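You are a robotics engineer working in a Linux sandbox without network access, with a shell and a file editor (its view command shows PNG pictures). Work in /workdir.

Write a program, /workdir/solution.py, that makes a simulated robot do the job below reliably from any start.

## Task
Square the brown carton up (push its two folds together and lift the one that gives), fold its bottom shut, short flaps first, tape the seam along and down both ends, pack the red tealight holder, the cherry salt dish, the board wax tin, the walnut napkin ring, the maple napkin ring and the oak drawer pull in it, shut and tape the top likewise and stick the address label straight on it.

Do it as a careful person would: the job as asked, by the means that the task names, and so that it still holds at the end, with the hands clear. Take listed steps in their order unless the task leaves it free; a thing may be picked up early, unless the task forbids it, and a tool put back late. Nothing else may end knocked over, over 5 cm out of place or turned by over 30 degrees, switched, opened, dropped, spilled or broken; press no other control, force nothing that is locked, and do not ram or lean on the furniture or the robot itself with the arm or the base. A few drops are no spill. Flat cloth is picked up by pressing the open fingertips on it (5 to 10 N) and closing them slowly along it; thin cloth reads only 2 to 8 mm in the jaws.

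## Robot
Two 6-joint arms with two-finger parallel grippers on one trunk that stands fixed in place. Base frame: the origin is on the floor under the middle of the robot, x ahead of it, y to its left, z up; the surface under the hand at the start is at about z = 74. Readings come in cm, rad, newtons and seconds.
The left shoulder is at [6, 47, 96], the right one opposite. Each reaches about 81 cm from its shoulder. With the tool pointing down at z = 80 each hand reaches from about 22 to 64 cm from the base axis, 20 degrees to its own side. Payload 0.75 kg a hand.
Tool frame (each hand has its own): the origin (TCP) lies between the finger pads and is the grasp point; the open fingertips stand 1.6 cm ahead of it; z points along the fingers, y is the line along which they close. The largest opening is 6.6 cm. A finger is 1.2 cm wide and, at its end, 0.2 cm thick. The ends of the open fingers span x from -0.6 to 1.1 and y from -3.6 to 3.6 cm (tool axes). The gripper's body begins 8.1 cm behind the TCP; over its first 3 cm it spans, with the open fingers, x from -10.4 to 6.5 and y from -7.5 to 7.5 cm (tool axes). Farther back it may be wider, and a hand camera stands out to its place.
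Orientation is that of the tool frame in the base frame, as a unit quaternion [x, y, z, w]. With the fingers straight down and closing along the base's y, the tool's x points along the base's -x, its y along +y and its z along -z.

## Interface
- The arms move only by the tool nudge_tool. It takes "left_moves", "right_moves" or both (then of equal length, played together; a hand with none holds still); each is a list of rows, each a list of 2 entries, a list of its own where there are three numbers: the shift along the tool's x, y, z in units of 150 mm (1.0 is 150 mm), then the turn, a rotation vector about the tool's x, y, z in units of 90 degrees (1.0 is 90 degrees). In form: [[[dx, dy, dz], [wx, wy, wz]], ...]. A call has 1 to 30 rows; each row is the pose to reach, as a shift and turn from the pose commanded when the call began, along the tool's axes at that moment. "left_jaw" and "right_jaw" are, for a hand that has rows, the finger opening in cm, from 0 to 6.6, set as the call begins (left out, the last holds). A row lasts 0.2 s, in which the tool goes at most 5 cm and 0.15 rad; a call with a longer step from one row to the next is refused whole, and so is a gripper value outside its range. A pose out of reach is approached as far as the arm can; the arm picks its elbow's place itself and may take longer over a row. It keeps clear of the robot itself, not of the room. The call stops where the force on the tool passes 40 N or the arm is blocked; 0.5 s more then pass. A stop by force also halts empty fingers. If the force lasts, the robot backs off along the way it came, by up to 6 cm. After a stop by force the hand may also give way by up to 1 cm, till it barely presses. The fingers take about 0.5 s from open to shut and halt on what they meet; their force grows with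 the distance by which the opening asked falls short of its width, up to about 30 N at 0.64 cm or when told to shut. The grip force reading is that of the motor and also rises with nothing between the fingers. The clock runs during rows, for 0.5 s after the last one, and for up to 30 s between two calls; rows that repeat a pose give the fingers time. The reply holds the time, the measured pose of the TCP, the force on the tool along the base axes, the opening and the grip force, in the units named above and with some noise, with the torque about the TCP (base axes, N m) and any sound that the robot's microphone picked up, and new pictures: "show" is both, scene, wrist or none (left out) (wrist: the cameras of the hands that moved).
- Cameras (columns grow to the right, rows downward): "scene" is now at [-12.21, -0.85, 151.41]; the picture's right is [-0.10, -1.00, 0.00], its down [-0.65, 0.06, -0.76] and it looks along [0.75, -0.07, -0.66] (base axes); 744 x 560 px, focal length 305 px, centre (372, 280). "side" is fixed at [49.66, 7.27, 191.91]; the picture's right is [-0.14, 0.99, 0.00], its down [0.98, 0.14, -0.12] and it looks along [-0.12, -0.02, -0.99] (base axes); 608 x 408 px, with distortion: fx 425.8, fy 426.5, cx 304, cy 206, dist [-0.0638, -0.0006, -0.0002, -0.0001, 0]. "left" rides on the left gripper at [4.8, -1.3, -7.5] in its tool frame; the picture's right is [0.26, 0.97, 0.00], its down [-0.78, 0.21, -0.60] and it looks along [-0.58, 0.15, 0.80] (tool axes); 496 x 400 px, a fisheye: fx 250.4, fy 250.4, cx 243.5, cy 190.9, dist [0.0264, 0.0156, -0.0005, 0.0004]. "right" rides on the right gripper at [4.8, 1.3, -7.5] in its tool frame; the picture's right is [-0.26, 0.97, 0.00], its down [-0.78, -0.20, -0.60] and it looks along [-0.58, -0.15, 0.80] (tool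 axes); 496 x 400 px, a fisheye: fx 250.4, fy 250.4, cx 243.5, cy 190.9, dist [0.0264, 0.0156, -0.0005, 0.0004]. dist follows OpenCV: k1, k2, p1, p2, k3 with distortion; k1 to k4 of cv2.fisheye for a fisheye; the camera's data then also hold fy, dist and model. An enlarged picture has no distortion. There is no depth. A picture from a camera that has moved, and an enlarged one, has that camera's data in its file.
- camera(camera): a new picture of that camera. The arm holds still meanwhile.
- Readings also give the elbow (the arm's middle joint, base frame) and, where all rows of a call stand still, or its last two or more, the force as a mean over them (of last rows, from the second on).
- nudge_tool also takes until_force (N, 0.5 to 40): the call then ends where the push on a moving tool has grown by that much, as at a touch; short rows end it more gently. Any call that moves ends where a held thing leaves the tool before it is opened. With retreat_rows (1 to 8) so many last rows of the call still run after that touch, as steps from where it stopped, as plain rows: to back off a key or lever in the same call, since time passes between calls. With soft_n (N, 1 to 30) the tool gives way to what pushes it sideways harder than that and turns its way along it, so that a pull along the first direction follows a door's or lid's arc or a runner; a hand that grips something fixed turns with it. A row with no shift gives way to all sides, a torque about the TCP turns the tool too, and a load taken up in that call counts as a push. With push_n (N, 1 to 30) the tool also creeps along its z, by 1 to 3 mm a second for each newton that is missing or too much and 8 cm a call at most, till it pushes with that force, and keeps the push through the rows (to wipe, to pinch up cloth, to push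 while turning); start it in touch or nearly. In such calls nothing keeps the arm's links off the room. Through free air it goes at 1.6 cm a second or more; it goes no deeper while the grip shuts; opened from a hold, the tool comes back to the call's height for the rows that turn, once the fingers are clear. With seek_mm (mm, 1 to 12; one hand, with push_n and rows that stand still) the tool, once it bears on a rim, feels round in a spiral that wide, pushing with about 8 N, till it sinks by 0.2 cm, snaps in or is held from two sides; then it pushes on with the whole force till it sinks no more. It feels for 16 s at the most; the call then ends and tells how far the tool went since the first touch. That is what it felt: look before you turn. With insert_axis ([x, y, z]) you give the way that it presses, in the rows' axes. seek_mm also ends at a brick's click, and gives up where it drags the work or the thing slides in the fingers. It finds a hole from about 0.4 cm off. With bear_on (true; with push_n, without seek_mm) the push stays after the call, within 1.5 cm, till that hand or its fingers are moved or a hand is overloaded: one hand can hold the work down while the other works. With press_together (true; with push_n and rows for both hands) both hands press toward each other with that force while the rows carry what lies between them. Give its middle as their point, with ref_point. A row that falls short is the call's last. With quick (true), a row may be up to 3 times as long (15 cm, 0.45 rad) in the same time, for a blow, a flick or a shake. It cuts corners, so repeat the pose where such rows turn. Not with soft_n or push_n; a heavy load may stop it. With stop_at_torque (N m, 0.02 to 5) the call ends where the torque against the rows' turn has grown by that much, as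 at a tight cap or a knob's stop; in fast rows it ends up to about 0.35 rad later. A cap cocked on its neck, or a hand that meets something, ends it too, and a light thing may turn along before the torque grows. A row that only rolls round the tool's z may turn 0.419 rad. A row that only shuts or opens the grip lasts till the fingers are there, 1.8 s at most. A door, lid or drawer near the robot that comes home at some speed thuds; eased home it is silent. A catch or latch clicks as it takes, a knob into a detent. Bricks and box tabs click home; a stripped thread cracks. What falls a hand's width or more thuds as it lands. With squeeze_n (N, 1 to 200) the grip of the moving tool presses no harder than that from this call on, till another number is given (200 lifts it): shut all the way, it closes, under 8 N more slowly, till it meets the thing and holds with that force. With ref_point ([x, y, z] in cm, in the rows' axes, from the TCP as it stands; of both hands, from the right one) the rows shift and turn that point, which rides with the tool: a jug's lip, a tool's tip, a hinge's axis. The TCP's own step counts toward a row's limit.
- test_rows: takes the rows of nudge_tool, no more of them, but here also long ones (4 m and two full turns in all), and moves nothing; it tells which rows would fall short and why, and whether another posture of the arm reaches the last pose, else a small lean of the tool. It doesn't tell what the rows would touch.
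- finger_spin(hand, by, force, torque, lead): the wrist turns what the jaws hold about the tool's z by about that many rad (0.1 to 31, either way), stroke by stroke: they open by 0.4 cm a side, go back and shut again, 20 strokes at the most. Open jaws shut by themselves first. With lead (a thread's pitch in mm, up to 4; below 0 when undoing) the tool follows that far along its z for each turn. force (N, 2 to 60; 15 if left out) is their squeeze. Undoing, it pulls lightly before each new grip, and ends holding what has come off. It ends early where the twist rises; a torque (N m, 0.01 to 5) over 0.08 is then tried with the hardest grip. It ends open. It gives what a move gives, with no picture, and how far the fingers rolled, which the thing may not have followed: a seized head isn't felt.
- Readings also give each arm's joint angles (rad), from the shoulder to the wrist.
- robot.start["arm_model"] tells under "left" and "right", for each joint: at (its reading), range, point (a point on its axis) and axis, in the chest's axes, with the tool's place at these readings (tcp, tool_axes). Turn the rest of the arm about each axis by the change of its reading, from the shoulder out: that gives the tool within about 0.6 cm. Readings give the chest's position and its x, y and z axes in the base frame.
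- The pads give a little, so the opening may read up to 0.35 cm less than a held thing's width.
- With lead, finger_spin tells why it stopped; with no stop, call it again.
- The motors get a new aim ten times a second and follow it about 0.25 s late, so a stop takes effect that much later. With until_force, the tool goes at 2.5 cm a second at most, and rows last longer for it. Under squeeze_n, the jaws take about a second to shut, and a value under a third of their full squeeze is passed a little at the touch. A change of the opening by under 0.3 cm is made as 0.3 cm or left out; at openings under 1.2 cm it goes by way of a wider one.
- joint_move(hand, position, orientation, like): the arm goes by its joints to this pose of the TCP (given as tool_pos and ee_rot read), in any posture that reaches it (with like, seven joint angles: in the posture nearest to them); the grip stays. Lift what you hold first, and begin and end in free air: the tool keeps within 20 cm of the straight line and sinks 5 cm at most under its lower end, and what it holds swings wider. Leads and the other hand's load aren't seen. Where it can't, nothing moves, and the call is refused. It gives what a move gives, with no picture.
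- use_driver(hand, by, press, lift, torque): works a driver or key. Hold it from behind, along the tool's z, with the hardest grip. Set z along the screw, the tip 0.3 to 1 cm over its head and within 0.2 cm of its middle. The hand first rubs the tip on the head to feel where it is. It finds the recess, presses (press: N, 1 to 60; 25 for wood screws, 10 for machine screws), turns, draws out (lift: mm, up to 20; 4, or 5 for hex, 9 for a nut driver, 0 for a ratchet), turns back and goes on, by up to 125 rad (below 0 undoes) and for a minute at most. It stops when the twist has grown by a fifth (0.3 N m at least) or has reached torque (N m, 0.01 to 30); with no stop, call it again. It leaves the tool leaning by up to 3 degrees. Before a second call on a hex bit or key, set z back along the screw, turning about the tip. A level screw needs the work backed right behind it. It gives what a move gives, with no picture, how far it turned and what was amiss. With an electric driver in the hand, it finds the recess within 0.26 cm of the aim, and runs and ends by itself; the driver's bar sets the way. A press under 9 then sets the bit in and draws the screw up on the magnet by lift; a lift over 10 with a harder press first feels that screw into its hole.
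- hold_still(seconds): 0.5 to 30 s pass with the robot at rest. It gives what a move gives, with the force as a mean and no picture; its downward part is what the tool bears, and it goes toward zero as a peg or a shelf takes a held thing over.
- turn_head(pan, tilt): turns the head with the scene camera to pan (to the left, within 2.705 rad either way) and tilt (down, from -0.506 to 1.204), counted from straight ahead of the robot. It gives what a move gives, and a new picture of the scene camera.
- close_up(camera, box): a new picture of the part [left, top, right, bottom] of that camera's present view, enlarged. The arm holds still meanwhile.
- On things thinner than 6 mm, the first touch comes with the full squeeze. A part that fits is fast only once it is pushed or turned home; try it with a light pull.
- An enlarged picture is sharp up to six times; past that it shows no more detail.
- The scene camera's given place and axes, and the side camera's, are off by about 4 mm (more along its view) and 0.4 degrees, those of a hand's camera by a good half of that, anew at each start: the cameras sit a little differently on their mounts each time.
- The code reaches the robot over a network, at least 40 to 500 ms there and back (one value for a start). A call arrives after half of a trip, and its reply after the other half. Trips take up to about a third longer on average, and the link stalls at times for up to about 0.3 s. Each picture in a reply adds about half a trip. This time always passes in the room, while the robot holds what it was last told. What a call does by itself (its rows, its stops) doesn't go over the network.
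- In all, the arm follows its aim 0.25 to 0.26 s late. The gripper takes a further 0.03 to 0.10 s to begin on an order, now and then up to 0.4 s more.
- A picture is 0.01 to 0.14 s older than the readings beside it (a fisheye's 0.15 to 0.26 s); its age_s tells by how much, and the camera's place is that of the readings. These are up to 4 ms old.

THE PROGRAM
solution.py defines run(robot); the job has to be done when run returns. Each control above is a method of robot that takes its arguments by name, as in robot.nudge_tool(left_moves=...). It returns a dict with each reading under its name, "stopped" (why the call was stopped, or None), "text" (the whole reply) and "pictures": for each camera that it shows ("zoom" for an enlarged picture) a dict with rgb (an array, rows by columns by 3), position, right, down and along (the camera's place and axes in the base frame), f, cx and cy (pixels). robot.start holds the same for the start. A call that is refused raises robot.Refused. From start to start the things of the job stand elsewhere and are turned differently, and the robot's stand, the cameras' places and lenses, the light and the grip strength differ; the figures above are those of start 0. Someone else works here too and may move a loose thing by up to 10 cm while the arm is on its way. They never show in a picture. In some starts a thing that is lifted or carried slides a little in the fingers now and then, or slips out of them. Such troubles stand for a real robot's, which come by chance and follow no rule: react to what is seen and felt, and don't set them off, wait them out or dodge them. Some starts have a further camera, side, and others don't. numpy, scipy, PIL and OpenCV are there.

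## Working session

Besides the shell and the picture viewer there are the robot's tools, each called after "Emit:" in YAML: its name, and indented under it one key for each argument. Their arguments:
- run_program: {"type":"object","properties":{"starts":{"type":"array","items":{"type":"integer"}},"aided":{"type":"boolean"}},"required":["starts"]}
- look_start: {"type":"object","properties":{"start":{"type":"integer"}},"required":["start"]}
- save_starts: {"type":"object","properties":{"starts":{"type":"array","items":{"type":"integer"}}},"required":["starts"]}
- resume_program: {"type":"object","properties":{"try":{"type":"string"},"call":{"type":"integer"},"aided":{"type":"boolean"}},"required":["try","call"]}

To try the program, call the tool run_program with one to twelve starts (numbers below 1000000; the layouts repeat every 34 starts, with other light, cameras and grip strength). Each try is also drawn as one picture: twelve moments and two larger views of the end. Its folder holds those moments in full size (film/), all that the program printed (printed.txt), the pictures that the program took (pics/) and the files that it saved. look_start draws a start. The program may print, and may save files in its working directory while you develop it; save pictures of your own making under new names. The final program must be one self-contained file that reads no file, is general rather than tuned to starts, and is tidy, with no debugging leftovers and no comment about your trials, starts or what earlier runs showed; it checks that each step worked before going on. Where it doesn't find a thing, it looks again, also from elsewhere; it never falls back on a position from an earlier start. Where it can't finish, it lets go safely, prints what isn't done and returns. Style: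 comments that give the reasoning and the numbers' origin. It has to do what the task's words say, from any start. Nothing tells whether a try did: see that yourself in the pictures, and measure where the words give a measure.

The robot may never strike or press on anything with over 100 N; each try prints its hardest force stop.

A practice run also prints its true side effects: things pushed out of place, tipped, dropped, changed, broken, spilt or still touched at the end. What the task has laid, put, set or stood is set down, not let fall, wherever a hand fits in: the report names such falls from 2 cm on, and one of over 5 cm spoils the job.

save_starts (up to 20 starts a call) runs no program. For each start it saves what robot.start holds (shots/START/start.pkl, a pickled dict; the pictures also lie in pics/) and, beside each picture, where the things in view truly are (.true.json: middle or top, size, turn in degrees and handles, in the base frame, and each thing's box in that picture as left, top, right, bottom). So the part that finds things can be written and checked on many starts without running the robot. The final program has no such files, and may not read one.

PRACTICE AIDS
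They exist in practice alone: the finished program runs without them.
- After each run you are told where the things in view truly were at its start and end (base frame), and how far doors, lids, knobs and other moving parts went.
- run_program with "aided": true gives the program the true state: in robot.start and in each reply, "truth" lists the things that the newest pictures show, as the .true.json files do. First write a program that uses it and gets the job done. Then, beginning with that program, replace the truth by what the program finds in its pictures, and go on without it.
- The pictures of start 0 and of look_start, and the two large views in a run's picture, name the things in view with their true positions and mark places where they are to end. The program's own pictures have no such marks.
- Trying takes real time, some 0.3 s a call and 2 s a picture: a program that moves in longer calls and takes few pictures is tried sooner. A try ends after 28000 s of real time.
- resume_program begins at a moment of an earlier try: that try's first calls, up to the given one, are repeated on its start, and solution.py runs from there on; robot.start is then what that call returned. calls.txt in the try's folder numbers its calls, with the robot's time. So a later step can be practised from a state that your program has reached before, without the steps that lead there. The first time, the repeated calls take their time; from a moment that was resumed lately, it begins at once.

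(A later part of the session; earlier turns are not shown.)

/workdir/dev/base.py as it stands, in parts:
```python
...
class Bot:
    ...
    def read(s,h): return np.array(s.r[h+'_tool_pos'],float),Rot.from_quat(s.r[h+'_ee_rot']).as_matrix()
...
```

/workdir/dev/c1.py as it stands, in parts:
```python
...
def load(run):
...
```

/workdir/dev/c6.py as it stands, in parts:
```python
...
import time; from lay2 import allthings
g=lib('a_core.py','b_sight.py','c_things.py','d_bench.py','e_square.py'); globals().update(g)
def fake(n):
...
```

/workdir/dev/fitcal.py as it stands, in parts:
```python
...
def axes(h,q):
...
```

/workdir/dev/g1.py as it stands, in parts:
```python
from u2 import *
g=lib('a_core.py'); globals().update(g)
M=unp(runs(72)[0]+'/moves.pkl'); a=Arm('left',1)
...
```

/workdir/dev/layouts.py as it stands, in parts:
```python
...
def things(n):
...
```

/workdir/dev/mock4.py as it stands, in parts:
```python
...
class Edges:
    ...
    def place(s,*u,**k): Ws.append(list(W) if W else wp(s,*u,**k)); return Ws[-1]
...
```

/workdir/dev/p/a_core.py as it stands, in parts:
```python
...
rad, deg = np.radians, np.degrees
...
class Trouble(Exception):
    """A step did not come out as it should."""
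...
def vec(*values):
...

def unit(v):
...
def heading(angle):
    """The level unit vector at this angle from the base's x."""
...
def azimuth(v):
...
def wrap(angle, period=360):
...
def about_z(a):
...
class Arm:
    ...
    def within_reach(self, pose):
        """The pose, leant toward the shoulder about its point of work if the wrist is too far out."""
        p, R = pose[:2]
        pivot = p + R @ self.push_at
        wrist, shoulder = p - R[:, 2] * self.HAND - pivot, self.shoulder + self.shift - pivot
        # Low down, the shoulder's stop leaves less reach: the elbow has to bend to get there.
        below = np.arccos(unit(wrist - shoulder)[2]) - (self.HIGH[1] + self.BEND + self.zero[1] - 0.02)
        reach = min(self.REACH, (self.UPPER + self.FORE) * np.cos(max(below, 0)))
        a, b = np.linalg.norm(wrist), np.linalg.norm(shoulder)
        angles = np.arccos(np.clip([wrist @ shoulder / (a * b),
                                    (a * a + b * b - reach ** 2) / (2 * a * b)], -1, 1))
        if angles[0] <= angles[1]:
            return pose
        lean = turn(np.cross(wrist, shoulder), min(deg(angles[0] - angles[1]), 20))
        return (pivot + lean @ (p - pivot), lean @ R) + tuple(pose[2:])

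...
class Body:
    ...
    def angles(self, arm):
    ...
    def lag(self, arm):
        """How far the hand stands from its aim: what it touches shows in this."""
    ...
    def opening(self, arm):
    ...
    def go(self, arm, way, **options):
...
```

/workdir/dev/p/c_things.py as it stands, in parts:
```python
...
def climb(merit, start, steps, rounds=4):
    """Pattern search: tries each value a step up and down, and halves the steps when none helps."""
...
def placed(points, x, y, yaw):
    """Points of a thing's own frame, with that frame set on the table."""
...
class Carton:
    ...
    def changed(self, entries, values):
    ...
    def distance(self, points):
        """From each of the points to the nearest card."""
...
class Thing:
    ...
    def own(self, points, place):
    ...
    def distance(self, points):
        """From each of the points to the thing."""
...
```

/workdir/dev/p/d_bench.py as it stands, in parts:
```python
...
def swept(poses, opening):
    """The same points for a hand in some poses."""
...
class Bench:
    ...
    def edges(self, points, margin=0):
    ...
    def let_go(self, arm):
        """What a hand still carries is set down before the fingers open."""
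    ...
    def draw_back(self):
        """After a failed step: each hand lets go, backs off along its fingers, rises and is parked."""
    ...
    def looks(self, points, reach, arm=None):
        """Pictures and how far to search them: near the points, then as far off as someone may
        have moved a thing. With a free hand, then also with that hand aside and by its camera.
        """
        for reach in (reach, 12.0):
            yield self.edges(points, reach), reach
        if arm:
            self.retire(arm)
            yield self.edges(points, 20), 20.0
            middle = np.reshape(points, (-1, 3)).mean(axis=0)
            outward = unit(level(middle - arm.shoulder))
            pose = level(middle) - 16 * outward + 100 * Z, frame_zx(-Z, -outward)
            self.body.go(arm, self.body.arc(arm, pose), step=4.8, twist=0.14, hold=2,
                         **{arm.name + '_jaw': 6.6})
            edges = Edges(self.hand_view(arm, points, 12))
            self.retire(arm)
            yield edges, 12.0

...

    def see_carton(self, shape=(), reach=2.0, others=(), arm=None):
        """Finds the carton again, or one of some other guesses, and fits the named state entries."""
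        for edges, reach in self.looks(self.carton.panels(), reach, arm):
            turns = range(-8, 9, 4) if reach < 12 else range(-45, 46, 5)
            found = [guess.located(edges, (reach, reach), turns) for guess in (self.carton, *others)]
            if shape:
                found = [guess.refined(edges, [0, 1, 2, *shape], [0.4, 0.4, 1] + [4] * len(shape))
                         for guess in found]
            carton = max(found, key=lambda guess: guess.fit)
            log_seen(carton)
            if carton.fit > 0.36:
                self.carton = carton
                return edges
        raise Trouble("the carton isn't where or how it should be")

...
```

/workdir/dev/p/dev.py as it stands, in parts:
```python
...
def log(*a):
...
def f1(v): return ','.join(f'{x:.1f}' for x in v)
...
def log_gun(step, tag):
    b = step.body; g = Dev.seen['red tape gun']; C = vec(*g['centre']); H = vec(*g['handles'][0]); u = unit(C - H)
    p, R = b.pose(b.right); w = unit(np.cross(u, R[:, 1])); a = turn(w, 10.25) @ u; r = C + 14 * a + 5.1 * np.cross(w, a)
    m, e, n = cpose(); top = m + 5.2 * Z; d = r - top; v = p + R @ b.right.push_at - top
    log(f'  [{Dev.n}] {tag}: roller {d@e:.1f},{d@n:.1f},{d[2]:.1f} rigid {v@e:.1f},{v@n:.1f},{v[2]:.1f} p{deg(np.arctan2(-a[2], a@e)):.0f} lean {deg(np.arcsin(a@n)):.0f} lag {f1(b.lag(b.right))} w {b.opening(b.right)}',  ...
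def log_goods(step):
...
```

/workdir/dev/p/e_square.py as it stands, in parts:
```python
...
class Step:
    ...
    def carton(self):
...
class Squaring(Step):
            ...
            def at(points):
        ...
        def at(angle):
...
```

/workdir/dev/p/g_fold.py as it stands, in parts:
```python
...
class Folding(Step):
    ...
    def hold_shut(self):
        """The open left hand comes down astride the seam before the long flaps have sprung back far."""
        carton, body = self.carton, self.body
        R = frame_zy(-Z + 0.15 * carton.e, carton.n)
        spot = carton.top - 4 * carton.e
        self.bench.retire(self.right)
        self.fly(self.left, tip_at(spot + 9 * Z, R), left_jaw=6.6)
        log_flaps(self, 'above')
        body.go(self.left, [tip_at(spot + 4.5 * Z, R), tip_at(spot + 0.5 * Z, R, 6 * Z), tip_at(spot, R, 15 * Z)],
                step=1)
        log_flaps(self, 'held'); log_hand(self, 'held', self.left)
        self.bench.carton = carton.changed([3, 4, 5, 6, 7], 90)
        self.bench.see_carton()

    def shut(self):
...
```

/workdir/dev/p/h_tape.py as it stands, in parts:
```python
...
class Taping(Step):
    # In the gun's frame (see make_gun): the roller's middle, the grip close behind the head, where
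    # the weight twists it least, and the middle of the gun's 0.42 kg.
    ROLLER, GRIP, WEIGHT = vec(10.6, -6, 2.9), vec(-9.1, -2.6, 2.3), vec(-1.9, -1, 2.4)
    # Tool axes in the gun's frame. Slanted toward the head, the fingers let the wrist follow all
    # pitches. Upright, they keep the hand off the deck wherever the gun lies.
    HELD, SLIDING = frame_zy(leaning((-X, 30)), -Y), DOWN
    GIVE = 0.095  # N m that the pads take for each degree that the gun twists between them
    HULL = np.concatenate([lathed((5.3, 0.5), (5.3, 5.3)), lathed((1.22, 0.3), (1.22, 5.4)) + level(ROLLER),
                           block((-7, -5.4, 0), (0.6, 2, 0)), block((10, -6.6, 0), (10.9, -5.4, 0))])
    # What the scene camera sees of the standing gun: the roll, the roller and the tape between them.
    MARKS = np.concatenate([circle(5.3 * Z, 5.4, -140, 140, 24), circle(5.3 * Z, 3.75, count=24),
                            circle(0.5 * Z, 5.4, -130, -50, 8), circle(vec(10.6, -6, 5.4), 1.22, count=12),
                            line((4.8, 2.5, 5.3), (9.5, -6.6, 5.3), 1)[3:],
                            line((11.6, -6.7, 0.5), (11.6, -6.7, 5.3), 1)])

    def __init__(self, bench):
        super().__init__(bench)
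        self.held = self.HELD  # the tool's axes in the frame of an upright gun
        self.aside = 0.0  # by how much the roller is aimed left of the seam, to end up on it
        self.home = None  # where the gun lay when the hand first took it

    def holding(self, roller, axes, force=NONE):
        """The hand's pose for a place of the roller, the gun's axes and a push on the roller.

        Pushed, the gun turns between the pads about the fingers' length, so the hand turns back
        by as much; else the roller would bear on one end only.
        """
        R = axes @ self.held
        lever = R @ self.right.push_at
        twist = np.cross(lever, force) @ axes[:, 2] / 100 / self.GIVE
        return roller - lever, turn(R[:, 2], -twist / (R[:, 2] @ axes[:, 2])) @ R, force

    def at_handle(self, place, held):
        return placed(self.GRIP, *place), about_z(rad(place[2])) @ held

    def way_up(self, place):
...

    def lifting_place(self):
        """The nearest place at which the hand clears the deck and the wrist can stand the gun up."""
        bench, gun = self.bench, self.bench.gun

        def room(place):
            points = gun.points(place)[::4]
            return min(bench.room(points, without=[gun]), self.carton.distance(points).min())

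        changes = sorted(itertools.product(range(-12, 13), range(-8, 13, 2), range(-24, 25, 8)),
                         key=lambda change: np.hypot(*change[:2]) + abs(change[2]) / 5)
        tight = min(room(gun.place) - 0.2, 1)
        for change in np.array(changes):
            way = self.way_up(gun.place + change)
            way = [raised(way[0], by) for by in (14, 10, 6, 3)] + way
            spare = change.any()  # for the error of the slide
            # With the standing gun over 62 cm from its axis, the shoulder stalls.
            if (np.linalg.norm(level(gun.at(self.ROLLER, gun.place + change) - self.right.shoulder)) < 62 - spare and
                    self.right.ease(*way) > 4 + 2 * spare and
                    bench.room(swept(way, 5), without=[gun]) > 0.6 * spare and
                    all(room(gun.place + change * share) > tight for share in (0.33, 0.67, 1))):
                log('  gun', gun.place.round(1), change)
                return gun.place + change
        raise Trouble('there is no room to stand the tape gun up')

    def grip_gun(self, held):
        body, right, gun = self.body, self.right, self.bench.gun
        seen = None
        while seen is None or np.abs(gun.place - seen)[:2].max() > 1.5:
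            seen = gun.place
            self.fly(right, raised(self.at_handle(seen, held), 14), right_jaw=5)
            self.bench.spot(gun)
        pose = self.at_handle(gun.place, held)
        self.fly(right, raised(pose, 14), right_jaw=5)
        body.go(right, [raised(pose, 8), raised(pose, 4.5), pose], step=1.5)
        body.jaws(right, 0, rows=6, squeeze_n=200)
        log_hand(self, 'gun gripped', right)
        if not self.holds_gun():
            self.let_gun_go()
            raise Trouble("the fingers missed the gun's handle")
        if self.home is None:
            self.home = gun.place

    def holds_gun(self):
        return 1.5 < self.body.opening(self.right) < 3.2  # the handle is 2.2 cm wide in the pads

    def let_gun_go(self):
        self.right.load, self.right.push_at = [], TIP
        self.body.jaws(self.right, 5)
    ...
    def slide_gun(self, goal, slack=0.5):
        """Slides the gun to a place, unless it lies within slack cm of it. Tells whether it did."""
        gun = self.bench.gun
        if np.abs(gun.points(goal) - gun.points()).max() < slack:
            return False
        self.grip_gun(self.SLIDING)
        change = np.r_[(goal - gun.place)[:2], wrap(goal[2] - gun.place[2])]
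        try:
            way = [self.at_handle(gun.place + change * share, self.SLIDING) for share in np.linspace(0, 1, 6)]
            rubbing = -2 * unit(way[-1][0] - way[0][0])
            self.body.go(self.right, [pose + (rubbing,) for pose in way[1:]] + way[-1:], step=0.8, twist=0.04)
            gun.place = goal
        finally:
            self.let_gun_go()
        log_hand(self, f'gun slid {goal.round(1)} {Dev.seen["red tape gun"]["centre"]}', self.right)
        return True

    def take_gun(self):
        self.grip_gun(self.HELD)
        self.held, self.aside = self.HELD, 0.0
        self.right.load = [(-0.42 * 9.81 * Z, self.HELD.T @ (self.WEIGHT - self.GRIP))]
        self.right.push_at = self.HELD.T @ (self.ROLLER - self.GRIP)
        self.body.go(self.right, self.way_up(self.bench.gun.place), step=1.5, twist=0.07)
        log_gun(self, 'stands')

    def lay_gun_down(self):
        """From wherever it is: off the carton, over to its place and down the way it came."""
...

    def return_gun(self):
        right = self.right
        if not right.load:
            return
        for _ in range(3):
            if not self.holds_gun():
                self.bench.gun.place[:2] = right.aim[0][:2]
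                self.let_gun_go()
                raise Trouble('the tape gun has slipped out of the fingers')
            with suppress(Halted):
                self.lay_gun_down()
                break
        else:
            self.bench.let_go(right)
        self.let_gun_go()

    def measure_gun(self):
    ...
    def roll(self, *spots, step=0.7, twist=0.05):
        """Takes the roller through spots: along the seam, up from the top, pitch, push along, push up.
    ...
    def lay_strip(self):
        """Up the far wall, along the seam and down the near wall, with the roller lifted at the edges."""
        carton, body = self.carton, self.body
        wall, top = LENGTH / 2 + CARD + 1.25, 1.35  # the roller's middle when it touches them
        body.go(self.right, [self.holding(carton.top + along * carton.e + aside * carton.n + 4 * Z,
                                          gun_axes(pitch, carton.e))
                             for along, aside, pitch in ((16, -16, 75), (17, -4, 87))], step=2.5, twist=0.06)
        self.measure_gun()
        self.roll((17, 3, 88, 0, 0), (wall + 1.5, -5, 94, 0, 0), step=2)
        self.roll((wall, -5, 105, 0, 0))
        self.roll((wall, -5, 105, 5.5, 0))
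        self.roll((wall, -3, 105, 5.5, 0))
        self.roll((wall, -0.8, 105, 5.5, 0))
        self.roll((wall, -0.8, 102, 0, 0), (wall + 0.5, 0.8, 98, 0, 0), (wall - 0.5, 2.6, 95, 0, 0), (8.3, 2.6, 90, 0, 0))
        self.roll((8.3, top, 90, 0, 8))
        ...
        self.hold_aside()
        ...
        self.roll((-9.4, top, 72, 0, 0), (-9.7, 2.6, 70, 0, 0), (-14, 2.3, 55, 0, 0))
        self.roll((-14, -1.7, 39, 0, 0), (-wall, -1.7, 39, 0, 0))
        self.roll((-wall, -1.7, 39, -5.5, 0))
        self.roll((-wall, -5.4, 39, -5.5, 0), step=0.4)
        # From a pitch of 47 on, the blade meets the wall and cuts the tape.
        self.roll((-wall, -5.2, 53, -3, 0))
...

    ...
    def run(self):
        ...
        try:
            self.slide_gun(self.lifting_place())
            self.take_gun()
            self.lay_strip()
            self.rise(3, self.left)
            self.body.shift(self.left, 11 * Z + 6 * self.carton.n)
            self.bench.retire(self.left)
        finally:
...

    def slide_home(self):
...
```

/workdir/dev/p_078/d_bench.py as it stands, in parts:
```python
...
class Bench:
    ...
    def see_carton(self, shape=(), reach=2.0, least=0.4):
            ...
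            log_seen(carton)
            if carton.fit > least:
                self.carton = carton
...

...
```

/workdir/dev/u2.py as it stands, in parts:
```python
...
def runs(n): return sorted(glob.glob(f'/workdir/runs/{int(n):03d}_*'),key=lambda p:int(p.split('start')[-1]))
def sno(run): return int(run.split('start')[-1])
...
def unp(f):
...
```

```bash
cd /workdir; for s in 13 14 15 16 22 26 29; do echo "#### $s"; grep -E "\(-12.6, -1.7, 39, -5.5|\(-12.6, -5.4|  end |gun in hand" runs/084_start$s/log.txt | cut -c1-170; done
```

```text
#### 13
  gun in hand [-0.4  4.2  0.3 -0. ] 0.71
  [155] (-12.6, -1.7, 39, -5.5, 0): roller -12.6,0.3,-1.3 rigid -11.6,0.1,-0.1 p37 lean 3 lag -0.6,0.1,-0.1 w 2.29 rip f90 b90 C 35.0,-0.9,13.1 y-31 
  [156] (-12.6, -5.4, 39, -5.5, 0): roller -12.7,0.1,-4.9 rigid -11.1,0.6,-3.0 p38 lean 2 lag -0.6,0.1,0.1 w 2.35 rip,rip f90 b90 C 35.0,-1.0,13.1 y-31 
  end [7 6 6 6 6 6 6 6 6 6 6 6 6 6 6 6 6]
  end [4 4 4 4 4 4 4 4 4 4 4 4 4 4 4 4 4]
  gun in hand [-0.4  4.6  0.6  0.1] 0.63
  [362] (-12.6, -1.7, 39, -5.5, 0): roller -12.7,-0.2,-1.1 rigid -11.5,-0.1,-0.1 p37 lean 2 lag -0.6,0.0,-0.1 w 2.29 rip f90 b90 C 36.2,-0.7,5.2 y-28 
  [363] (-12.6, -5.4, 39, -5.5, 0): roller -12.7,-0.4,-4.6 rigid -11.2,0.4,-3.1 p37 lean 1 lag -0.6,0.2,0.1 w 2.31 rip,rip f90 b90 C 36.2,-0.7,5.2 y-28 
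  end [6 6 6 6 6 6 6 6 6 6 6 6 6 6 6 6 6]
  end [4 4 4 4 4 4 4 4 4 4 3 3 3 4 4 4 4]
#### 14
  gun in hand [-0.5  3.8  0.6  0.2] 0.66
  [155] (-12.6, -1.7, 39, -5.5, 0): roller -12.8,0.3,-1.6 rigid -10.9,0.7,0.2 p39 lean 2 lag -0.4,0.2,-0.0 w 2.34  f90 b90 C 34.1,-0.9,13.1 y-30 
  [156] (-12.6, -5.4, 39, -5.5, 0): roller -12.7,-0.1,-5.2 rigid -10.4,1.0,-2.9 p39 lean 1 lag -0.2,0.1,0.1 w 2.42 rip,rip f90 b90 C 34.2,-0.9,13.1 y-30 
  end [6 6 6 6 6 6 6 6 6 6 6 6 6 6 6 6 6]
  end [4 4 4 4 4 4 4 4 4 4 4 3 2 0 0 0 0]
  gun in hand [-0.6  4.1  0.2 -0. ] 0.72
  [261] (-12.6, -1.7, 39, -5.5, 0): roller -12.6,-0.6,-2.6 rigid -10.8,0.7,0.1 p41 lean 0 lag -0.1,0.0,-0.0 w 2.42  f90 b90 C 34.0,-1.2,13.1 y-30 
  [262] (-12.6, -5.4, 39, -5.5, 0): roller -12.6,-0.7,-6.2 rigid -10.4,1.2,-3.0 p41 lean -1 lag -0.0,0.0,0.1 w 2.5 snap,rip f90 b90 C 34.0,-1.2,13.1 y-30 
  end [6 6 6 6 6 6 6 6 6 6 6 6 6 6 6 6 7]
  end [4 4 4 4 4 4 4 4 4 4 4 4 4 4 4 4 4]
  gun in hand [-0.4  5.2  0.4  0.2] 0.57
  [453] (-12.6, -1.7, 39, -5.5, 0): roller -12.6,-0.7,-1.7 rigid -10.7,0.4,0.0 p39 lean 2 lag -0.3,0.0,-0.1 w 2.38  f90 b90 C 36.5,-0.2,5.2 y-30 
  [454] (-12.6, -5.4, 39, -5.5, 0): roller -12.7,-1.1,-5.2 rigid -10.3,0.9,-3.0 p39 lean 0 lag -0.2,0.1,0.0 w 2.42 rip,rip,snap,rip f90 b90 C 36.5,-0.2,5.2 y-30 
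  end [6 6 6 6 6 6 6 6 6 6 6 6 6 6 6 6 6]
  end [4 4 4 4 4 3 4 4 4 4 4 4 4 4 4 4 4]
#### 15
  gun in hand [ 0.4 11.1  0.8 -0. ] 0.61
  [164] (-12.6, -1.7, 39, -5.5, 0): roller -12.8,-0.4,-2.0 rigid -10.9,0.1,0.2 p41 lean 5 lag -0.3,-0.1,0.0 w 2.42  f90 b90 C 35.8,-1.8,13.1 y-35 
  [165] (-12.6, -5.4, 39, -5.5, 0): roller -12.7,-0.7,-5.5 rigid -10.5,0.5,-2.9 p40 lean 4 lag -0.1,0.0,0.2 w 2.5 rip f90 b90 C 35.8,-1.8,13.1 y-35 
  end [6 6 6 6 6 6 6 6 6 6 6 6 6 6 6 6 6]
  end [2 4 4 4 4 4 4 4 4 4 4 4 4 4 3 1 0]
#### 16
  gun in hand [-0.2  6.2  0.4  0.2] 0.65
  [157] (-12.6, -1.7, 39, -5.5, 0): roller -12.7,-0.4,-1.9 rigid -11.3,0.4,0.1 p39 lean 3 lag -0.2,0.1,-0.1 w 2.38  f90 b90 C 34.8,-1.4,13.1 y-32 
  [158] (-12.6, -5.4, 39, -5.5, 0): roller -12.7,-0.6,-5.5 rigid -10.7,1.0,-2.8 p40 lean 1 lag 0.0,-0.0,0.2 w 2.46  f90 b90 C 34.8,-1.4,13.1 y-32 
  end [7 7 6 6 6 6 6 6 6 6 6 6 6 6 6 6 6]
  end [0 0 0 0 0 0 0 0 0 0 0 0 0 0 0 0 0]
  gun in hand [-0.2  6.4  0.8  0.3] 0.67
  [245] (-12.6, -1.7, 39, -5.5, 0): roller -12.7,-0.4,-1.6 rigid -11.2,0.6,0.1 p39 lean 2 lag -0.2,0.1,-0.1 w 2.38  f90 b90 C 34.7,-1.5,13.1 y-32 
  [246] (-12.6, -5.4, 39, -5.5, 0): roller -12.8,-0.5,-5.3 rigid -10.7,0.9,-2.8 p40 lean 1 lag -0.0,0.0,0.2 w 2.46  f90 b90 C 34.7,-1.5,13.1 y-32 
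  end [7 7 6 6 6 6 6 6 6 6 6 6 6 6 6 6 6]
  end [0 0 0 0 0 0 0 0 0 0 0 0 0 0 0 0 0]
  gun in hand [-0.5  5.9  0.2  0.2] 0.71
  [314] (-12.6, -1.7, 39, -5.5, 0): roller -12.7,-0.4,-1.8 rigid -11.3,0.5,0.2 p39 lean 2 lag -0.1,0.1,-0.0 w 2.38  f90 b90 C 34.7,-1.6,13.1 y-32 
  [315] (-12.6, -5.4, 39, -5.5, 0): roller -12.7,-0.7,-5.5 rigid -10.8,0.9,-3.0 p40 lean 0 lag 0.1,0.0,0.1 w 2.46  f90 b90 C 34.7,-1.6,13.1 y-32 
  end [7 7 6 6 6 6 6 6 6 6 6 6 6 6 6 6 6]
  end [0 0 0 0 0 0 0 0 0 0 0 0 0 0 0 0 0]
#### 22
  gun in hand [-0.5  3.   0.5 -0.3] 0.77
  [164] (-12.6, -1.7, 39, -5.5, 0): roller -12.7,-0.2,-1.3 rigid -11.8,0.4,-0.1 p38 lean 2 lag -0.5,0.0,-0.1 w 2.3 rip f90 b90 C 38.8,-1.5,13.1 y-32 
  [165] (-12.6, -5.4, 39, -5.5, 0): roller -12.8,-0.4,-5.1 rigid -11.2,1.0,-3.1 p38 lean -0 lag -0.4,0.1,0.0 w 2.35 rip,rip f90 b90 C 38.8,-1.5,13.1 y-32 
  end [7 7 6 7 6 6 6 6 6 6 6 6 6 6 6 7 7]
  end [4 4 4 4 4 4 4 4 4 4 4 4 4 4 4 4 4]
  gun in hand [-0.6  3.1  0.5  0. ] 0.68
  [365] (-12.6, -1.7, 39, -5.5, 0): roller -12.7,-0.8,-1.3 rigid -11.6,0.4,-0.2 p38 lean -1 lag -0.4,-0.0,-0.1 w 2.28 rip f90 b90 C 39.6,-0.6,5.2 y-30 
  [366] (-12.6, -5.4, 39, -5.5, 0): roller -12.7,-0.8,-4.9 rigid -11.1,0.8,-3.3 p38 lean -2 lag -0.3,0.0,-0.0 w 2.35 rip,rip f90 b90 C 39.6,-0.6,5.2 y-30 
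  end [7 6 6 6 6 6 6 6 6 6 6 6 6 6 6 6 6]
  end [4 4 4 4 4 4 4 4 4 4 4 4 4 4 4 4 4]
#### 26
  gun in hand [-0.2  3.2  0.5 -0.1] 0.80
  [161] (-12.6, -1.7, 39, -5.5, 0): roller -12.7,-0.1,-1.6 rigid -11.3,0.7,-0.1 p39 lean 2 lag -0.4,0.1,-0.1 w 2.32  f90 b90 C 40.8,-0.4,13.1 y-33 
  [162] (-12.6, -5.4, 39, -5.5, 0): roller -12.6,-0.7,-5.1 rigid -10.7,1.0,-3.1 p38 lean -1 lag -0.3,0.1,0.1 w 2.39 rip f90 b90 C 40.8,-0.4,13.1 y-33 
  end [7 6 6 7 6 6 6 6 6 6 6 6 6 6 6 6 6]
  end [4 4 4 4 4 4 4 4 4 4 4 4 2 0 0 0 0]
  gun in hand [-0.   4.   0.4  0. ] 0.68
  [230] (-12.6, -1.7, 39, -5.5, 0): roller -12.7,-0.2,-1.8 rigid -11.1,0.8,-0.0 p39 lean 2 lag -0.3,0.1,-0.1 w 2.35  f90 b90 C 40.7,-0.6,13.1 y-33 
  [231] (-12.6, -5.4, 39, -5.5, 0): roller -12.6,-0.5,-5.3 rigid -10.5,1.2,-3.0 p39 lean 0 lag -0.1,0.1,0.2 w 2.42 rip f90 b90 C 40.7,-0.6,13.1 y-33 
  end [7 6 6 6 6 6 6 6 6 6 6 6 6 6 6 6 6]
  end [4 4 4 4 4 4 4 4 4 4 4 4 2 0 0 0 0]
  gun in hand [0.4 3.9 0.7 0.2] 0.60
  [306] (-12.6, -1.7, 39, -5.5, 0): roller -12.8,0.3,-1.6 rigid -11.2,0.9,0.1 p39 lean 4 lag -0.4,0.2,-0.1 w 2.35  f90 b90 C 40.7,-0.6,13.1 y-33 
  [307] (-12.6, -5.4, 39, -5.5, 0): roller -12.7,-0.1,-5.4 rigid -10.2,1.2,-2.8 p40 lean 2 lag 0.1,0.1,0.2 w 2.42 rip f90 b90 C 40.7,-0.6,13.1 y-33 
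  end [7 6 6 6 6 6 6 6 6 6 6 6 6 6 6 6 6]
  end [4 4 4 4 4 4 4 4 4 4 4 4 2 0 0 0 0]
  gun in hand [-0.1  3.6  0.4  0.1] 0.73
  [375] (-12.6, -1.7, 39, -5.5, 0): roller -12.7,-0.2,-1.7 rigid -11.1,0.8,0.1 p39 lean 2 lag -0.3,0.1,-0.0 w 2.36  f90 b90 C 40.7,-0.7,13.1 y-33 
  [376] (-12.6, -5.4, 39, -5.5, 0): roller -12.7,-0.5,-5.4 rigid -10.5,1.2,-3.0 p40 lean -0 lag -0.1,0.1,0.1 w 2.41 rip f90 b90 C 40.7,-0.7,13.1 y-33 
  end [7 6 6 6 7 6 6 6 6 6 6 6 6 6 6 6 6]
  end [4 4 4 4 4 4 4 4 4 4 4 4 2 0 0 0 0]
#### 29
  gun in hand [-0.2  6.   0.2  0. ] 0.63
  [162] (-12.6, -1.7, 39, -5.5, 0): roller -12.8,-0.3,-1.9 rigid -11.2,0.2,0.2 p39 lean 3 lag -0.2,0.1,-0.1 w 2.38  f90 b90 C 34.8,-1.2,13.1 y-30 
  [163] (-12.6, -5.4, 39, -5.5, 0): roller -12.7,-0.5,-5.4 rigid -10.7,0.5,-2.7 p40 lean 2 lag -0.1,0.1,0.2 w 2.45  f90 b90 C 34.8,-1.2,13.1 y-30 
  end [7 6 7 6 6 6 6 7 6 7 6 7 7 7 7 7 7]
  end [0 0 0 0 0 0 0 0 0 0 0 0 0 0 0 0 0]
```

```bash
cd /workdir; python3 - <<'E'
import sys,re; sys.path.insert(0,'dev')
from u2 import *
for r in runs(84):
    mv={m['n']:m for m in unp(r+'/moves.pkl')}
    k=0
    for l in open(r+'/log.txt'):
        m=re.match(r'\s+\[(\d+)\] \((-12.6, -1.7, 39, 0, 0|-12.6, -1.7, 39, -5.5, 0|-12.6, -5.4, 39, -5.5, 0|12.6, -0.8, 105, 5.5, 0|-4, 1.35, 77, 0, 8)\): roller (\S+) rigid (\S+) p(\d+).* lag (\S+) w (\S+) (\S*)',l)
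        if m and k<5:
            k+=1
            n=int(m[1]); rd=mv[n]['reading']; a=np.array(eval(m[3])); b=np.array(eval(m[4]))
            print(sno(r),n,m[2].ljust(26),'tw %.1f'%(np.linalg.norm((a-b)[[0,2]])/20*57.3),'p',m[5],'lag',m[6],'w',m[7],'G',rd['right_grasp_force'],'F',rd['right_force'],'M',rd['right_moment'],m[8])
E
```

```text
13 143 12.6, -0.8, 105, 5.5, 0    tw 7.3 p 106 lag 0.4,-0.6,-0.1 w 2.33 G 33.3 F [4.4, -2.0, -6.9] M [-0.38, -0.85, -0.02] rip
13 151 -4, 1.35, 77, 0, 8         tw 0.6 p 77 lag 0.3,-0.2,0.1 w 2.16 G 32.9 F [-0.4, -4.1, 2.1] M [0.12, -0.04, 0.06] rip,rip
13 154 -12.6, -1.7, 39, 0, 0      tw 0.6 p 39 lag -0.1,0.0,0.0 w 2.16 G 32.9 F [-1.4, 8.2, -5.0] M [0.18, 0.4, -0.09] 
13 155 -12.6, -1.7, 39, -5.5, 0   tw 4.5 p 37 lag -0.6,0.1,-0.1 w 2.29 G 32.6 F [-3.7, -2.4, -3.6] M [0.5, 0.82, -0.1] rip
13 156 -12.6, -5.4, 39, -5.5, 0   tw 7.1 p 38 lag -0.6,0.1,0.1 w 2.35 G 32.8 F [-4.8, 1.1, -1.5] M [0.38, 0.81, -0.22] rip,rip
14 143 12.6, -0.8, 105, 5.5, 0    tw 8.4 p 105 lag 0.3,-0.4,-0.1 w 2.38 G 25.6 F [4.5, -1.4, -7.7] M [-0.31, -0.75, -0.08] rip
14 151 -4, 1.35, 77, 0, 8         tw 0.6 p 77 lag 0.3,-0.2,0.0 w 2.18 G 26.0 F [-1.1, -2.3, 1.7] M [-0.01, 0.05, 0.02] rip,rip
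14 154 -12.6, -1.7, 39, 0, 0      tw 0.6 p 39 lag -0.1,0.1,0.3 w 2.18 G 25.5 F [-1.7, 6.6, -4.2] M [0.16, 0.33, -0.12] 
14 155 -12.6, -1.7, 39, -5.5, 0   tw 7.5 p 39 lag -0.4,0.2,-0.0 w 2.34 G 25.9 F [-1.7, -3.6, -3.6] M [0.51, 0.66, -0.03] 
14 156 -12.6, -5.4, 39, -5.5, 0   tw 9.3 p 39 lag -0.2,0.1,0.1 w 2.42 G 25.7 F [-3.8, 1.6, -2.2] M [0.31, 0.76, -0.21] rip,rip
15 152 12.6, -0.8, 105, 5.5, 0    tw 9.1 p 106 lag 0.0,-0.2,0.1 w 2.39 G 21.0 F [5.7, -2.5, -6.8] M [-0.31, -0.67, -0.07] 
15 160 -4, 1.35, 77, 0, 8         tw 0.3 p 78 lag 0.3,-0.3,0.1 w 2.18 G 20.7 F [-0.9, -3.2, 0.5] M [0.03, 0.05, 0.05] rip,rip
15 163 -12.6, -1.7, 39, 0, 0      tw 0.3 p 39 lag -0.2,0.0,0.0 w 2.18 G 21.2 F [-3.0, 7.7, -3.7] M [0.18, 0.42, -0.12] 
15 164 -12.6, -1.7, 39, -5.5, 0   tw 8.3 p 41 lag -0.3,-0.1,0.0 w 2.42 G 21.0 F [-2.0, -3.5, -4.3] M [0.58, 0.61, 0.11] 
15 165 -12.6, -5.4, 39, -5.5, 0   tw 9.8 p 40 lag -0.1,0.0,0.2 w 2.5 G 20.7 F [-3.1, 2.2, -2.5] M [0.43, 0.73, -0.15] rip
16 145 12.6, -0.8, 105, 5.5, 0    tw 10.0 p 105 lag 0.2,-0.3,-0.3 w 2.42 G 23.5 F [4.8, -0.3, -7.4] M [-0.3, -0.75, -0.05] rip
16 153 -4, 1.35, 77, 0, 8         tw 1.2 p 77 lag 0.4,-0.2,0.2 w 2.18 G 23.7 F [0.2, -4.3, 1.9] M [-0.04, -0.03, 0.08] rip,rip
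16 156 -12.6, -1.7, 39, 0, 0      tw 0.9 p 39 lag 0.0,0.1,0.1 w 2.18 G 24.2 F [-2.0, 9.1, -4.2] M [0.15, 0.38, -0.08] 
16 157 -12.6, -1.7, 39, -5.5, 0   tw 7.0 p 39 lag -0.2,0.1,-0.1 w 2.38 G 23.9 F [-1.9, -3.7, -3.8] M [0.52, 0.65, 0.08] 
16 158 -12.6, -5.4, 39, -5.5, 0   tw 9.6 p 40 lag 0.0,-0.0,0.2 w 2.46 G 24.3 F [-2.8, 2.8, -1.7] M [0.43, 0.75, -0.18] 
22 152 12.6, -0.8, 105, 5.5, 0    tw 7.8 p 106 lag 0.4,-0.5,-0.2 w 2.35 G 27.5 F [5.4, -1.5, -6.9] M [-0.32, -0.82, -0.02] rip
22 160 -4, 1.35, 77, 0, 8         tw 0.9 p 78 lag 0.4,-0.3,0.1 w 2.16 G 28.8 F [-0.3, -3.9, 1.4] M [-0.01, -0.02, 0.04] rip,rip
22 163 -12.6, -1.7, 39, 0, 0      tw 1.0 p 39 lag -0.1,0.0,0.1 w 2.16 G 28.2 F [-1.2, 8.3, -4.3] M [0.18, 0.38, -0.09] 
22 164 -12.6, -1.7, 39, -5.5, 0   tw 4.3 p 38 lag -0.5,0.0,-0.1 w 2.3 G 28.1 F [-2.9, -3.3, -4.3] M [0.52, 0.75, -0.06] rip
22 165 -12.6, -5.4, 39, -5.5, 0   tw 7.3 p 38 lag -0.4,0.1,0.0 w 2.35 G 27.8 F [-3.3, 2.1, -2.5] M [0.44, 0.74, -0.24] rip,rip
25 143 12.6, -0.8, 105, 5.5, 0    tw 7.1 p 105 lag 0.2,-0.4,-0.1 w 2.4 G 22.9 F [4.9, -1.8, -7.1] M [-0.34, -0.75, -0.03] rip
25 151 -4, 1.35, 77, 0, 8         tw 1.8 p 77 lag 0.4,-0.3,0.2 w 2.19 G 22.8 F [-0.7, -4.3, 3.3] M [-0.14, -0.02, 0.05] rip,rip
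25 154 -12.6, -1.7, 39, 0, 0      tw 2.7 p 41 lag -0.3,0.1,0.1 w 2.19 G 22.8 F [-2.0, 7.7, -4.3] M [0.2, 0.45, -0.05] 
25 155 -12.6, -1.7, 39, -5.5, 0   tw 10.2 p 41 lag -0.3,0.0,-0.0 w 2.43 G 23.7 F [-3.3, -4.3, -3.8] M [0.53, 0.73, -0.01] 
25 156 -12.6, -5.4, 39, -5.5, 0   tw 12.2 p 42 lag -0.2,0.0,0.2 w 2.49 G 22.7 F [-4.3, 1.9, -2.2] M [0.43, 0.81, -0.17] rip
26 149 12.6, -0.8, 105, 5.5, 0    tw 7.6 p 107 lag 0.4,-0.6,-0.3 w 2.36 G 25.8 F [-3.6, -5.8, -6.5] M [-0.33, -0.8, 0.0] rip
26 157 -4, 1.35, 77, 0, 8         tw 0.3 p 77 lag 0.3,-0.3,0.1 w 2.17 G 26.2 F [-1.2, -4.1, 3.3] M [-0.27, 0.16, -0.02] rip,rip
26 160 -12.6, -1.7, 39, 0, 0      tw 0.4 p 39 lag -0.0,0.2,0.1 w 2.17 G 26.0 F [-1.0, 8.8, -3.2] M [0.18, 0.39, -0.13] 
26 161 -12.6, -1.7, 39, -5.5, 0   tw 5.9 p 39 lag -0.4,0.1,-0.1 w 2.32 G 26.7 F [-3.2, -3.9, -5.2] M [0.5, 0.71, -0.08] 
26 162 -12.6, -5.4, 39, -5.5, 0   tw 7.9 p 38 lag -0.3,0.1,0.1 w 2.39 G 26.3 F [-4.3, 1.9, -2.3] M [0.45, 0.73, -0.2] rip
29 150 12.6, -0.8, 105, 5.5, 0    tw 9.7 p 105 lag 0.2,-0.3,-0.1 w 2.39 G 24.5 F [5.2, -1.2, -7.3] M [-0.33, -0.78, -0.01] rip
29 158 -4, 1.35, 77, 0, 8         tw 0.4 p 77 lag 0.4,-0.2,0.2 w 2.18 G 25.2 F [0.5, -4.8, 3.8] M [-0.11, 0.03, 0.01] rip,rip
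29 161 -12.6, -1.7, 39, 0, 0      tw 0.6 p 39 lag -0.0,0.1,0.1 w 2.18 G 24.3 F [-2.2, 6.9, -5.3] M [0.16, 0.4, -0.06] 
29 162 -12.6, -1.7, 39, -5.5, 0   tw 7.6 p 39 lag -0.2,0.1,-0.1 w 2.38 G 24.6 F [-1.0, -4.4, -4.9] M [0.45, 0.64, 0.0] 
29 163 -12.6, -5.4, 39, -5.5, 0   tw 9.6 p 40 lag -0.1,0.1,0.2 w 2.45 G 25.4 F [-3.2, 1.5, -2.6] M [0.34, 0.72, -0.16] 
```

```bash
cd /workdir
cp -r dev/p dev/p_084; cd dev/p; python3 - <<'E'
import re
s=open('h_tape.py').read()
def rep(a,b):
    global s
    assert s.count(a)==1,(s.count(a),a); s=s.replace(a,b)
rep("""    GIVE = 0.095  # N m that the pads take for each degree that the gun twists between them
""","""    # For each N of their squeeze, the pads hold 1.4 N cm before the handle twists between them and
    # wedges them apart, and then 0.23 N cm more for each degree.
    HOLD, GIVE = 1.4, 0.23
    PUSH = 6  # on the end walls; tape sticks from about 4.5 N on
""")
rep("""        self.home = None  # where the gun lay when the hand first took it
""","""        self.squeeze = None  # the force of the grip on the handle
        self.home = None  # where the gun lay when the hand first took it
""")
rep("""        by as much; else the roller would bear on one end only.
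        \"\"\"
        R = axes @ self.held
        lever = R @ self.right.push_at
        twist = np.cross(lever, force) @ axes[:, 2] / 100 / self.GIVE
""","""        by as much; else the push would fall short, and the roller would bear on one end only.
        \"\"\"
        R = axes @ self.held
        lever = R @ self.right.push_at
        weight, middle = self.right.load[0]
        torque = (np.cross(lever, force) + np.cross(R @ middle, weight)) @ axes[:, 2] / self.squeeze
        twist = (torque - np.clip(torque, -self.HOLD, self.HOLD)) / self.GIVE
""")
rep("""    def lifting_place(self):
        \"\"\"The nearest place at which the hand clears the deck and the wrist can stand the gun up.\"\"\"
        bench, gun = self.bench, self.bench.gun

        def room(place):
            points = gun.points(place)[::4]
            return min(bench.room(points, without=[gun]), self.carton.distance(points).min())

""","""    def room(self, points):
        \"\"\"The least distance from points (last but one axis) to the carton and the other things.\"\"\"
        return np.minimum(self.bench.room(points, without=[self.bench.gun]),
                          self.carton.distance(points).min(axis=-1))

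    def lifting_place(self):
        \"\"\"The nearest place at which the hand clears the deck and the wrist can stand the gun up.\"\"\"
        bench, gun = self.bench, self.bench.gun

        def room(place):
            return self.room(gun.points(place)[::4])

""")
rep("""        raise Trouble('there is no room to stand the tape gun up')

    def grip_gun(self, held):
""","""        raise Trouble('there is no room to stand the tape gun up')

    def route(self, goal):
        \"\"\"Places by which the gun slides to a goal: straight on, or in a bow round what is in the way.\"\"\"
        gun = self.bench.gun
        start = vec(*gun.place[:2], self.wrist_yaw(gun.place, 180))
        goal = vec(*goal[:2], self.wrist_yaw(goal, 180))
        shares = np.linspace(0, 1, 16)[:, None]
        waves = np.sin(np.pi * shares * (1, 2))
        outline = np.concatenate([gun.own(gun.points()[::4], gun.place), gun.spots,
                                  swept([(self.GRIP, self.SLIDING)], 2.2)[48::2]])
        steps = vec(4, 4, 20, 2, 2, 10)

        def places(bow):
            return start + shares * (goal - start) + waves @ bow.reshape(2, 3)

        def merit(bow):
            room = self.room(np.array([gun.at(outline, place) for place in places(bow)]))
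            on_table = places(bow)[:, 0] - self.bench.front - 6
            return np.minimum(np.minimum(room, on_table), 1.5).sum() - 0.5 * np.abs(bow / steps).sum()

        return places(climb(merit, np.zeros(6), steps, 3)[0])

    def grip_gun(self, held):
""")
rep("""    def at_handle(self, place, held):
        return placed(self.GRIP, *place), about_z(rad(place[2])) @ held
""","""    def wrist_yaw(self, place, most):
        \"\"\"The gun's yaw, counted the way the wrist turns: at most so far from the arm's heading.\"\"\"
        outward = azimuth(placed(self.GRIP, *place) - self.right.shoulder)
        return outward + np.clip(wrap(place[2] - outward), -most, most)

    def at_handle(self, place, held):
        return placed(self.GRIP, *place), about_z(rad(self.wrist_yaw(place, 165))) @ held
""")
rep("""        if self.home is None:
            self.home = gun.place
""","""        self.squeeze = body.reading['right_grasp_force']
        if self.home is None:
            self.home = gun.place.copy()
""")
rep("""        change = np.r_[(goal - gun.place)[:2], wrap(goal[2] - gun.place[2])]
        try:
            way = [self.at_handle(gun.place + change * share, self.SLIDING) for share in np.linspace(0, 1, 6)]
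            rubbing = -2 * unit(way[-1][0] - way[0][0])
            self.body.go(self.right, [pose + (rubbing,) for pose in way[1:]] + way[-1:], step=0.8, twist=0.04)
            gun.place = goal
""","""        try:
            way = [self.at_handle(place, self.SLIDING) for place in self.route(goal)]
            rubbed = [(p, R, 2 * unit(last[0] - p)) for last, (p, R) in zip(way, way[1:])]
            self.body.go(self.right, rubbed + way[-1:], step=1, twist=0.06)
            gun.place = goal.copy()
""")
rep("""    def return_gun(self):
        right = self.right
        if not right.load:
            return
        for _ in range(3):
            if not self.holds_gun():
                self.bench.gun.place[:2] = right.aim[0][:2]
                self.let_gun_go()
                raise Trouble('the tape gun has slipped out of the fingers')
            with suppress(Halted):
                self.lay_gun_down()
                break
        else:
            self.bench.let_go(right)
        self.let_gun_go()
""","""    def return_gun(self):
        \"\"\"Lays it down where it was lifted. If it has slipped out, it is fetched from where it fell.\"\"\"
        right = self.right
        for _ in range(3):
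            with suppress(Halted):
                if self.holds_gun():
                    self.lay_gun_down()
                    self.let_gun_go()
                    return
        print('The tape gun has left the fingers before it was laid down.')
        self.bench.gun.place[:2] = (right.aim[0] + right.aim[1] @ right.push_at)[:2]
        self.bench.draw_back()
        self.slide_home()
""")
rep("""        self.roll((wall, -5, 105, 5.5, 0))
        self.roll((wall, -3, 105, 5.5, 0))
        self.roll((wall, -0.8, 105, 5.5, 0))
""","""        self.roll((wall, -5, 105, self.PUSH, 0))
        self.roll((wall, -3, 105, self.PUSH, 0))
        self.roll((wall, -0.8, 105, self.PUSH, 0))
""")
rep("""        self.roll((-14, -1.7, 39, 0, 0), (-wall, -1.7, 39, 0, 0))
        self.roll((-wall, -1.7, 39, -5.5, 0))
        self.roll((-wall, -5.4, 39, -5.5, 0), step=0.4)
""","""        self.roll((-14, -1.7, 38, 0, 0), (-wall, -1.7, 38, 0, 0))
        self.roll((-wall, -1.7, 38, -self.PUSH, 0))
        self.roll((-wall, -5.4, 38, -self.PUSH, 0), step=0.4)
""")
rep("""        try:
            self.slide_gun(self.lifting_place())
            self.take_gun()
            self.lay_strip()
""","""        self.slide_gun(self.lifting_place())
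        self.grip_gun(self.HELD)
        try:
            self.lift_gun()
            self.lay_strip()
""")
rep("""    def take_gun(self):
        self.grip_gun(self.HELD)
""","""    def lift_gun(self):
""")
open('h_tape.py','w').write(s)
s=open('d_bench.py').read()
rep("""            yield self.edges(points, 20), 20.0
""","""            yield self.edges(points, 26), 26.0
""")
rep("def see_carton(self, shape=(), reach=2.0, others=(), arm=None):","def see_carton(self, shape=(), reach=2.0, others=(), arm=None, least=0.36):")
rep("if carton.fit > 0.36:","if carton.fit > least:")
open('d_bench.py','w').write(s)
s=open('g_fold.py').read()
rep("""        self.bench.carton = carton.changed([3, 4, 5, 6, 7], 90)
        self.bench.see_carton()
""","""        self.bench.carton = carton.changed([3, 4, 5, 6, 7], 90)
        self.bench.see_carton(least=0.25)  # the hand hides some of its edges, and tape may hide the seam
""")
open('g_fold.py','w').write(s)
s=open('a_core.py').read()
rep("min(deg(angles[0] - angles[1]), 20))","min(deg(angles[0] - angles[1]), 35))")
open('a_core.py','w').write(s)
s=open('dev.py').read()
rep("lag {f1(b.lag(b.right))} w {b.opening(b.right)}', ','.join(b.heard)","lag {f1(b.lag(b.right))} w {b.opening(b.right)} M {np.dot(b.reading[\"right_moment\"], n):.2f} H {f1(R.T @ (H - p))}', ','.join(b.heard)")
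open('dev.py','w').write(s)
E
sed -n 1,62p e_square.py; grep -n "Taping\|take_gun\|grasp" ../mock4.py x*.py; grep -h "^== stand" /workdir/runs/084_start{13,15,16,25,26,29}/log.txt
```

```text
# ---------------------------------------------------------------------------------------------
# What all steps of the job share
# ---------------------------------------------------------------------------------------------

def poke(arm, point, force=NONE):
    """Fingertips at a point, as upright as the arm's reach of 60 cm to the wrist allows."""
    outward = level(point - arm.shoulder)
    lean = deg(np.arcsin(np.clip((np.linalg.norm(outward) - 55) / 21.6, 0.1, 0.6)))
    return tip_at(point, frame_zx(leaning((-unit(outward), lean)), -outward), force)


def raised(pose, by):
    return pose[0] + by * Z, pose[1]


class Step:
    def __init__(self, bench):
        self.bench, self.body = bench, bench.body
        self.left, self.right = self.body.arms

    @property
    def carton(self):
        return self.bench.carton

    def hands(self, poses, **options):
        """Moves both hands through a list of (left pose, right pose)."""
        self.body.move(*map(list, zip(*poses)), **options)

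    def reach(self, poses, **options):
        """Takes both hands to poses through free air; the wrists keep their bends."""
        self.body.move(*(self.body.arc(arm, pose, arm.q[4]) for arm, pose in zip(self.body.arms, poses)),
                       step=4.8, twist=0.14, **options)

    def fly(self, arm, pose, bend=1, **options):
        """Takes one hand to a pose through free air."""
        self.body.go(arm, self.body.arc(arm, pose, bend), step=4.8, twist=0.14, **options)

    def rise(self, by, *arms):
        self.body.move(**{arm.name: raised(arm.aim, by) for arm in arms or self.body.arms}, step=2)


# ---------------------------------------------------------------------------------------------
# Squaring the carton up
# ---------------------------------------------------------------------------------------------

CORNER = vec(0.84, 0, 1.6)  # the corner of the shut fingertips on their steeper side


def chisel(point, way, tilt, force=NONE):
    """Shut fingers that lean back from a push along a way, their leading corner at a point."""
    R = frame_zx(leaning((-way, tilt)), way)
    return point - R @ CORNER, R, force


class Squaring(Step):
    # The flat carton opens only if it is pushed close to its creases. The left one is 0.3 cm over
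    # the table, and so is the corner of a 1 cm wide fingertip that stands on it at this tilt.
    TILT = 17

    def fold_poses(self, carton, gaps, height, force=NONE):
../mock4.py:45:g['Edges']=Edges; Thing.traced=lambda s,*a:(s.place,1); Taping.measure_gun=lambda s:None; Taping.seam_taped=Taping.end_taped=lambda *a:True; Folding.short_flaps_down=lambda s:True; Taping.slide_home=lambda s:(s.slide_gun(s.home,2),s.bench.retire(s.right)); Labelling.inspect=lambda s:0
x5.py:8:Taping.holding = holding; Dev.mode = 0
x5.py:32:Taping.lay_strip = lay_strip
x5.py:33:Taping.inspect = lambda s: None
== stand at call 100
== stand at call 102
== stand at call 94
== stand at call 100
== stand at call 106
== stand at call 100
```

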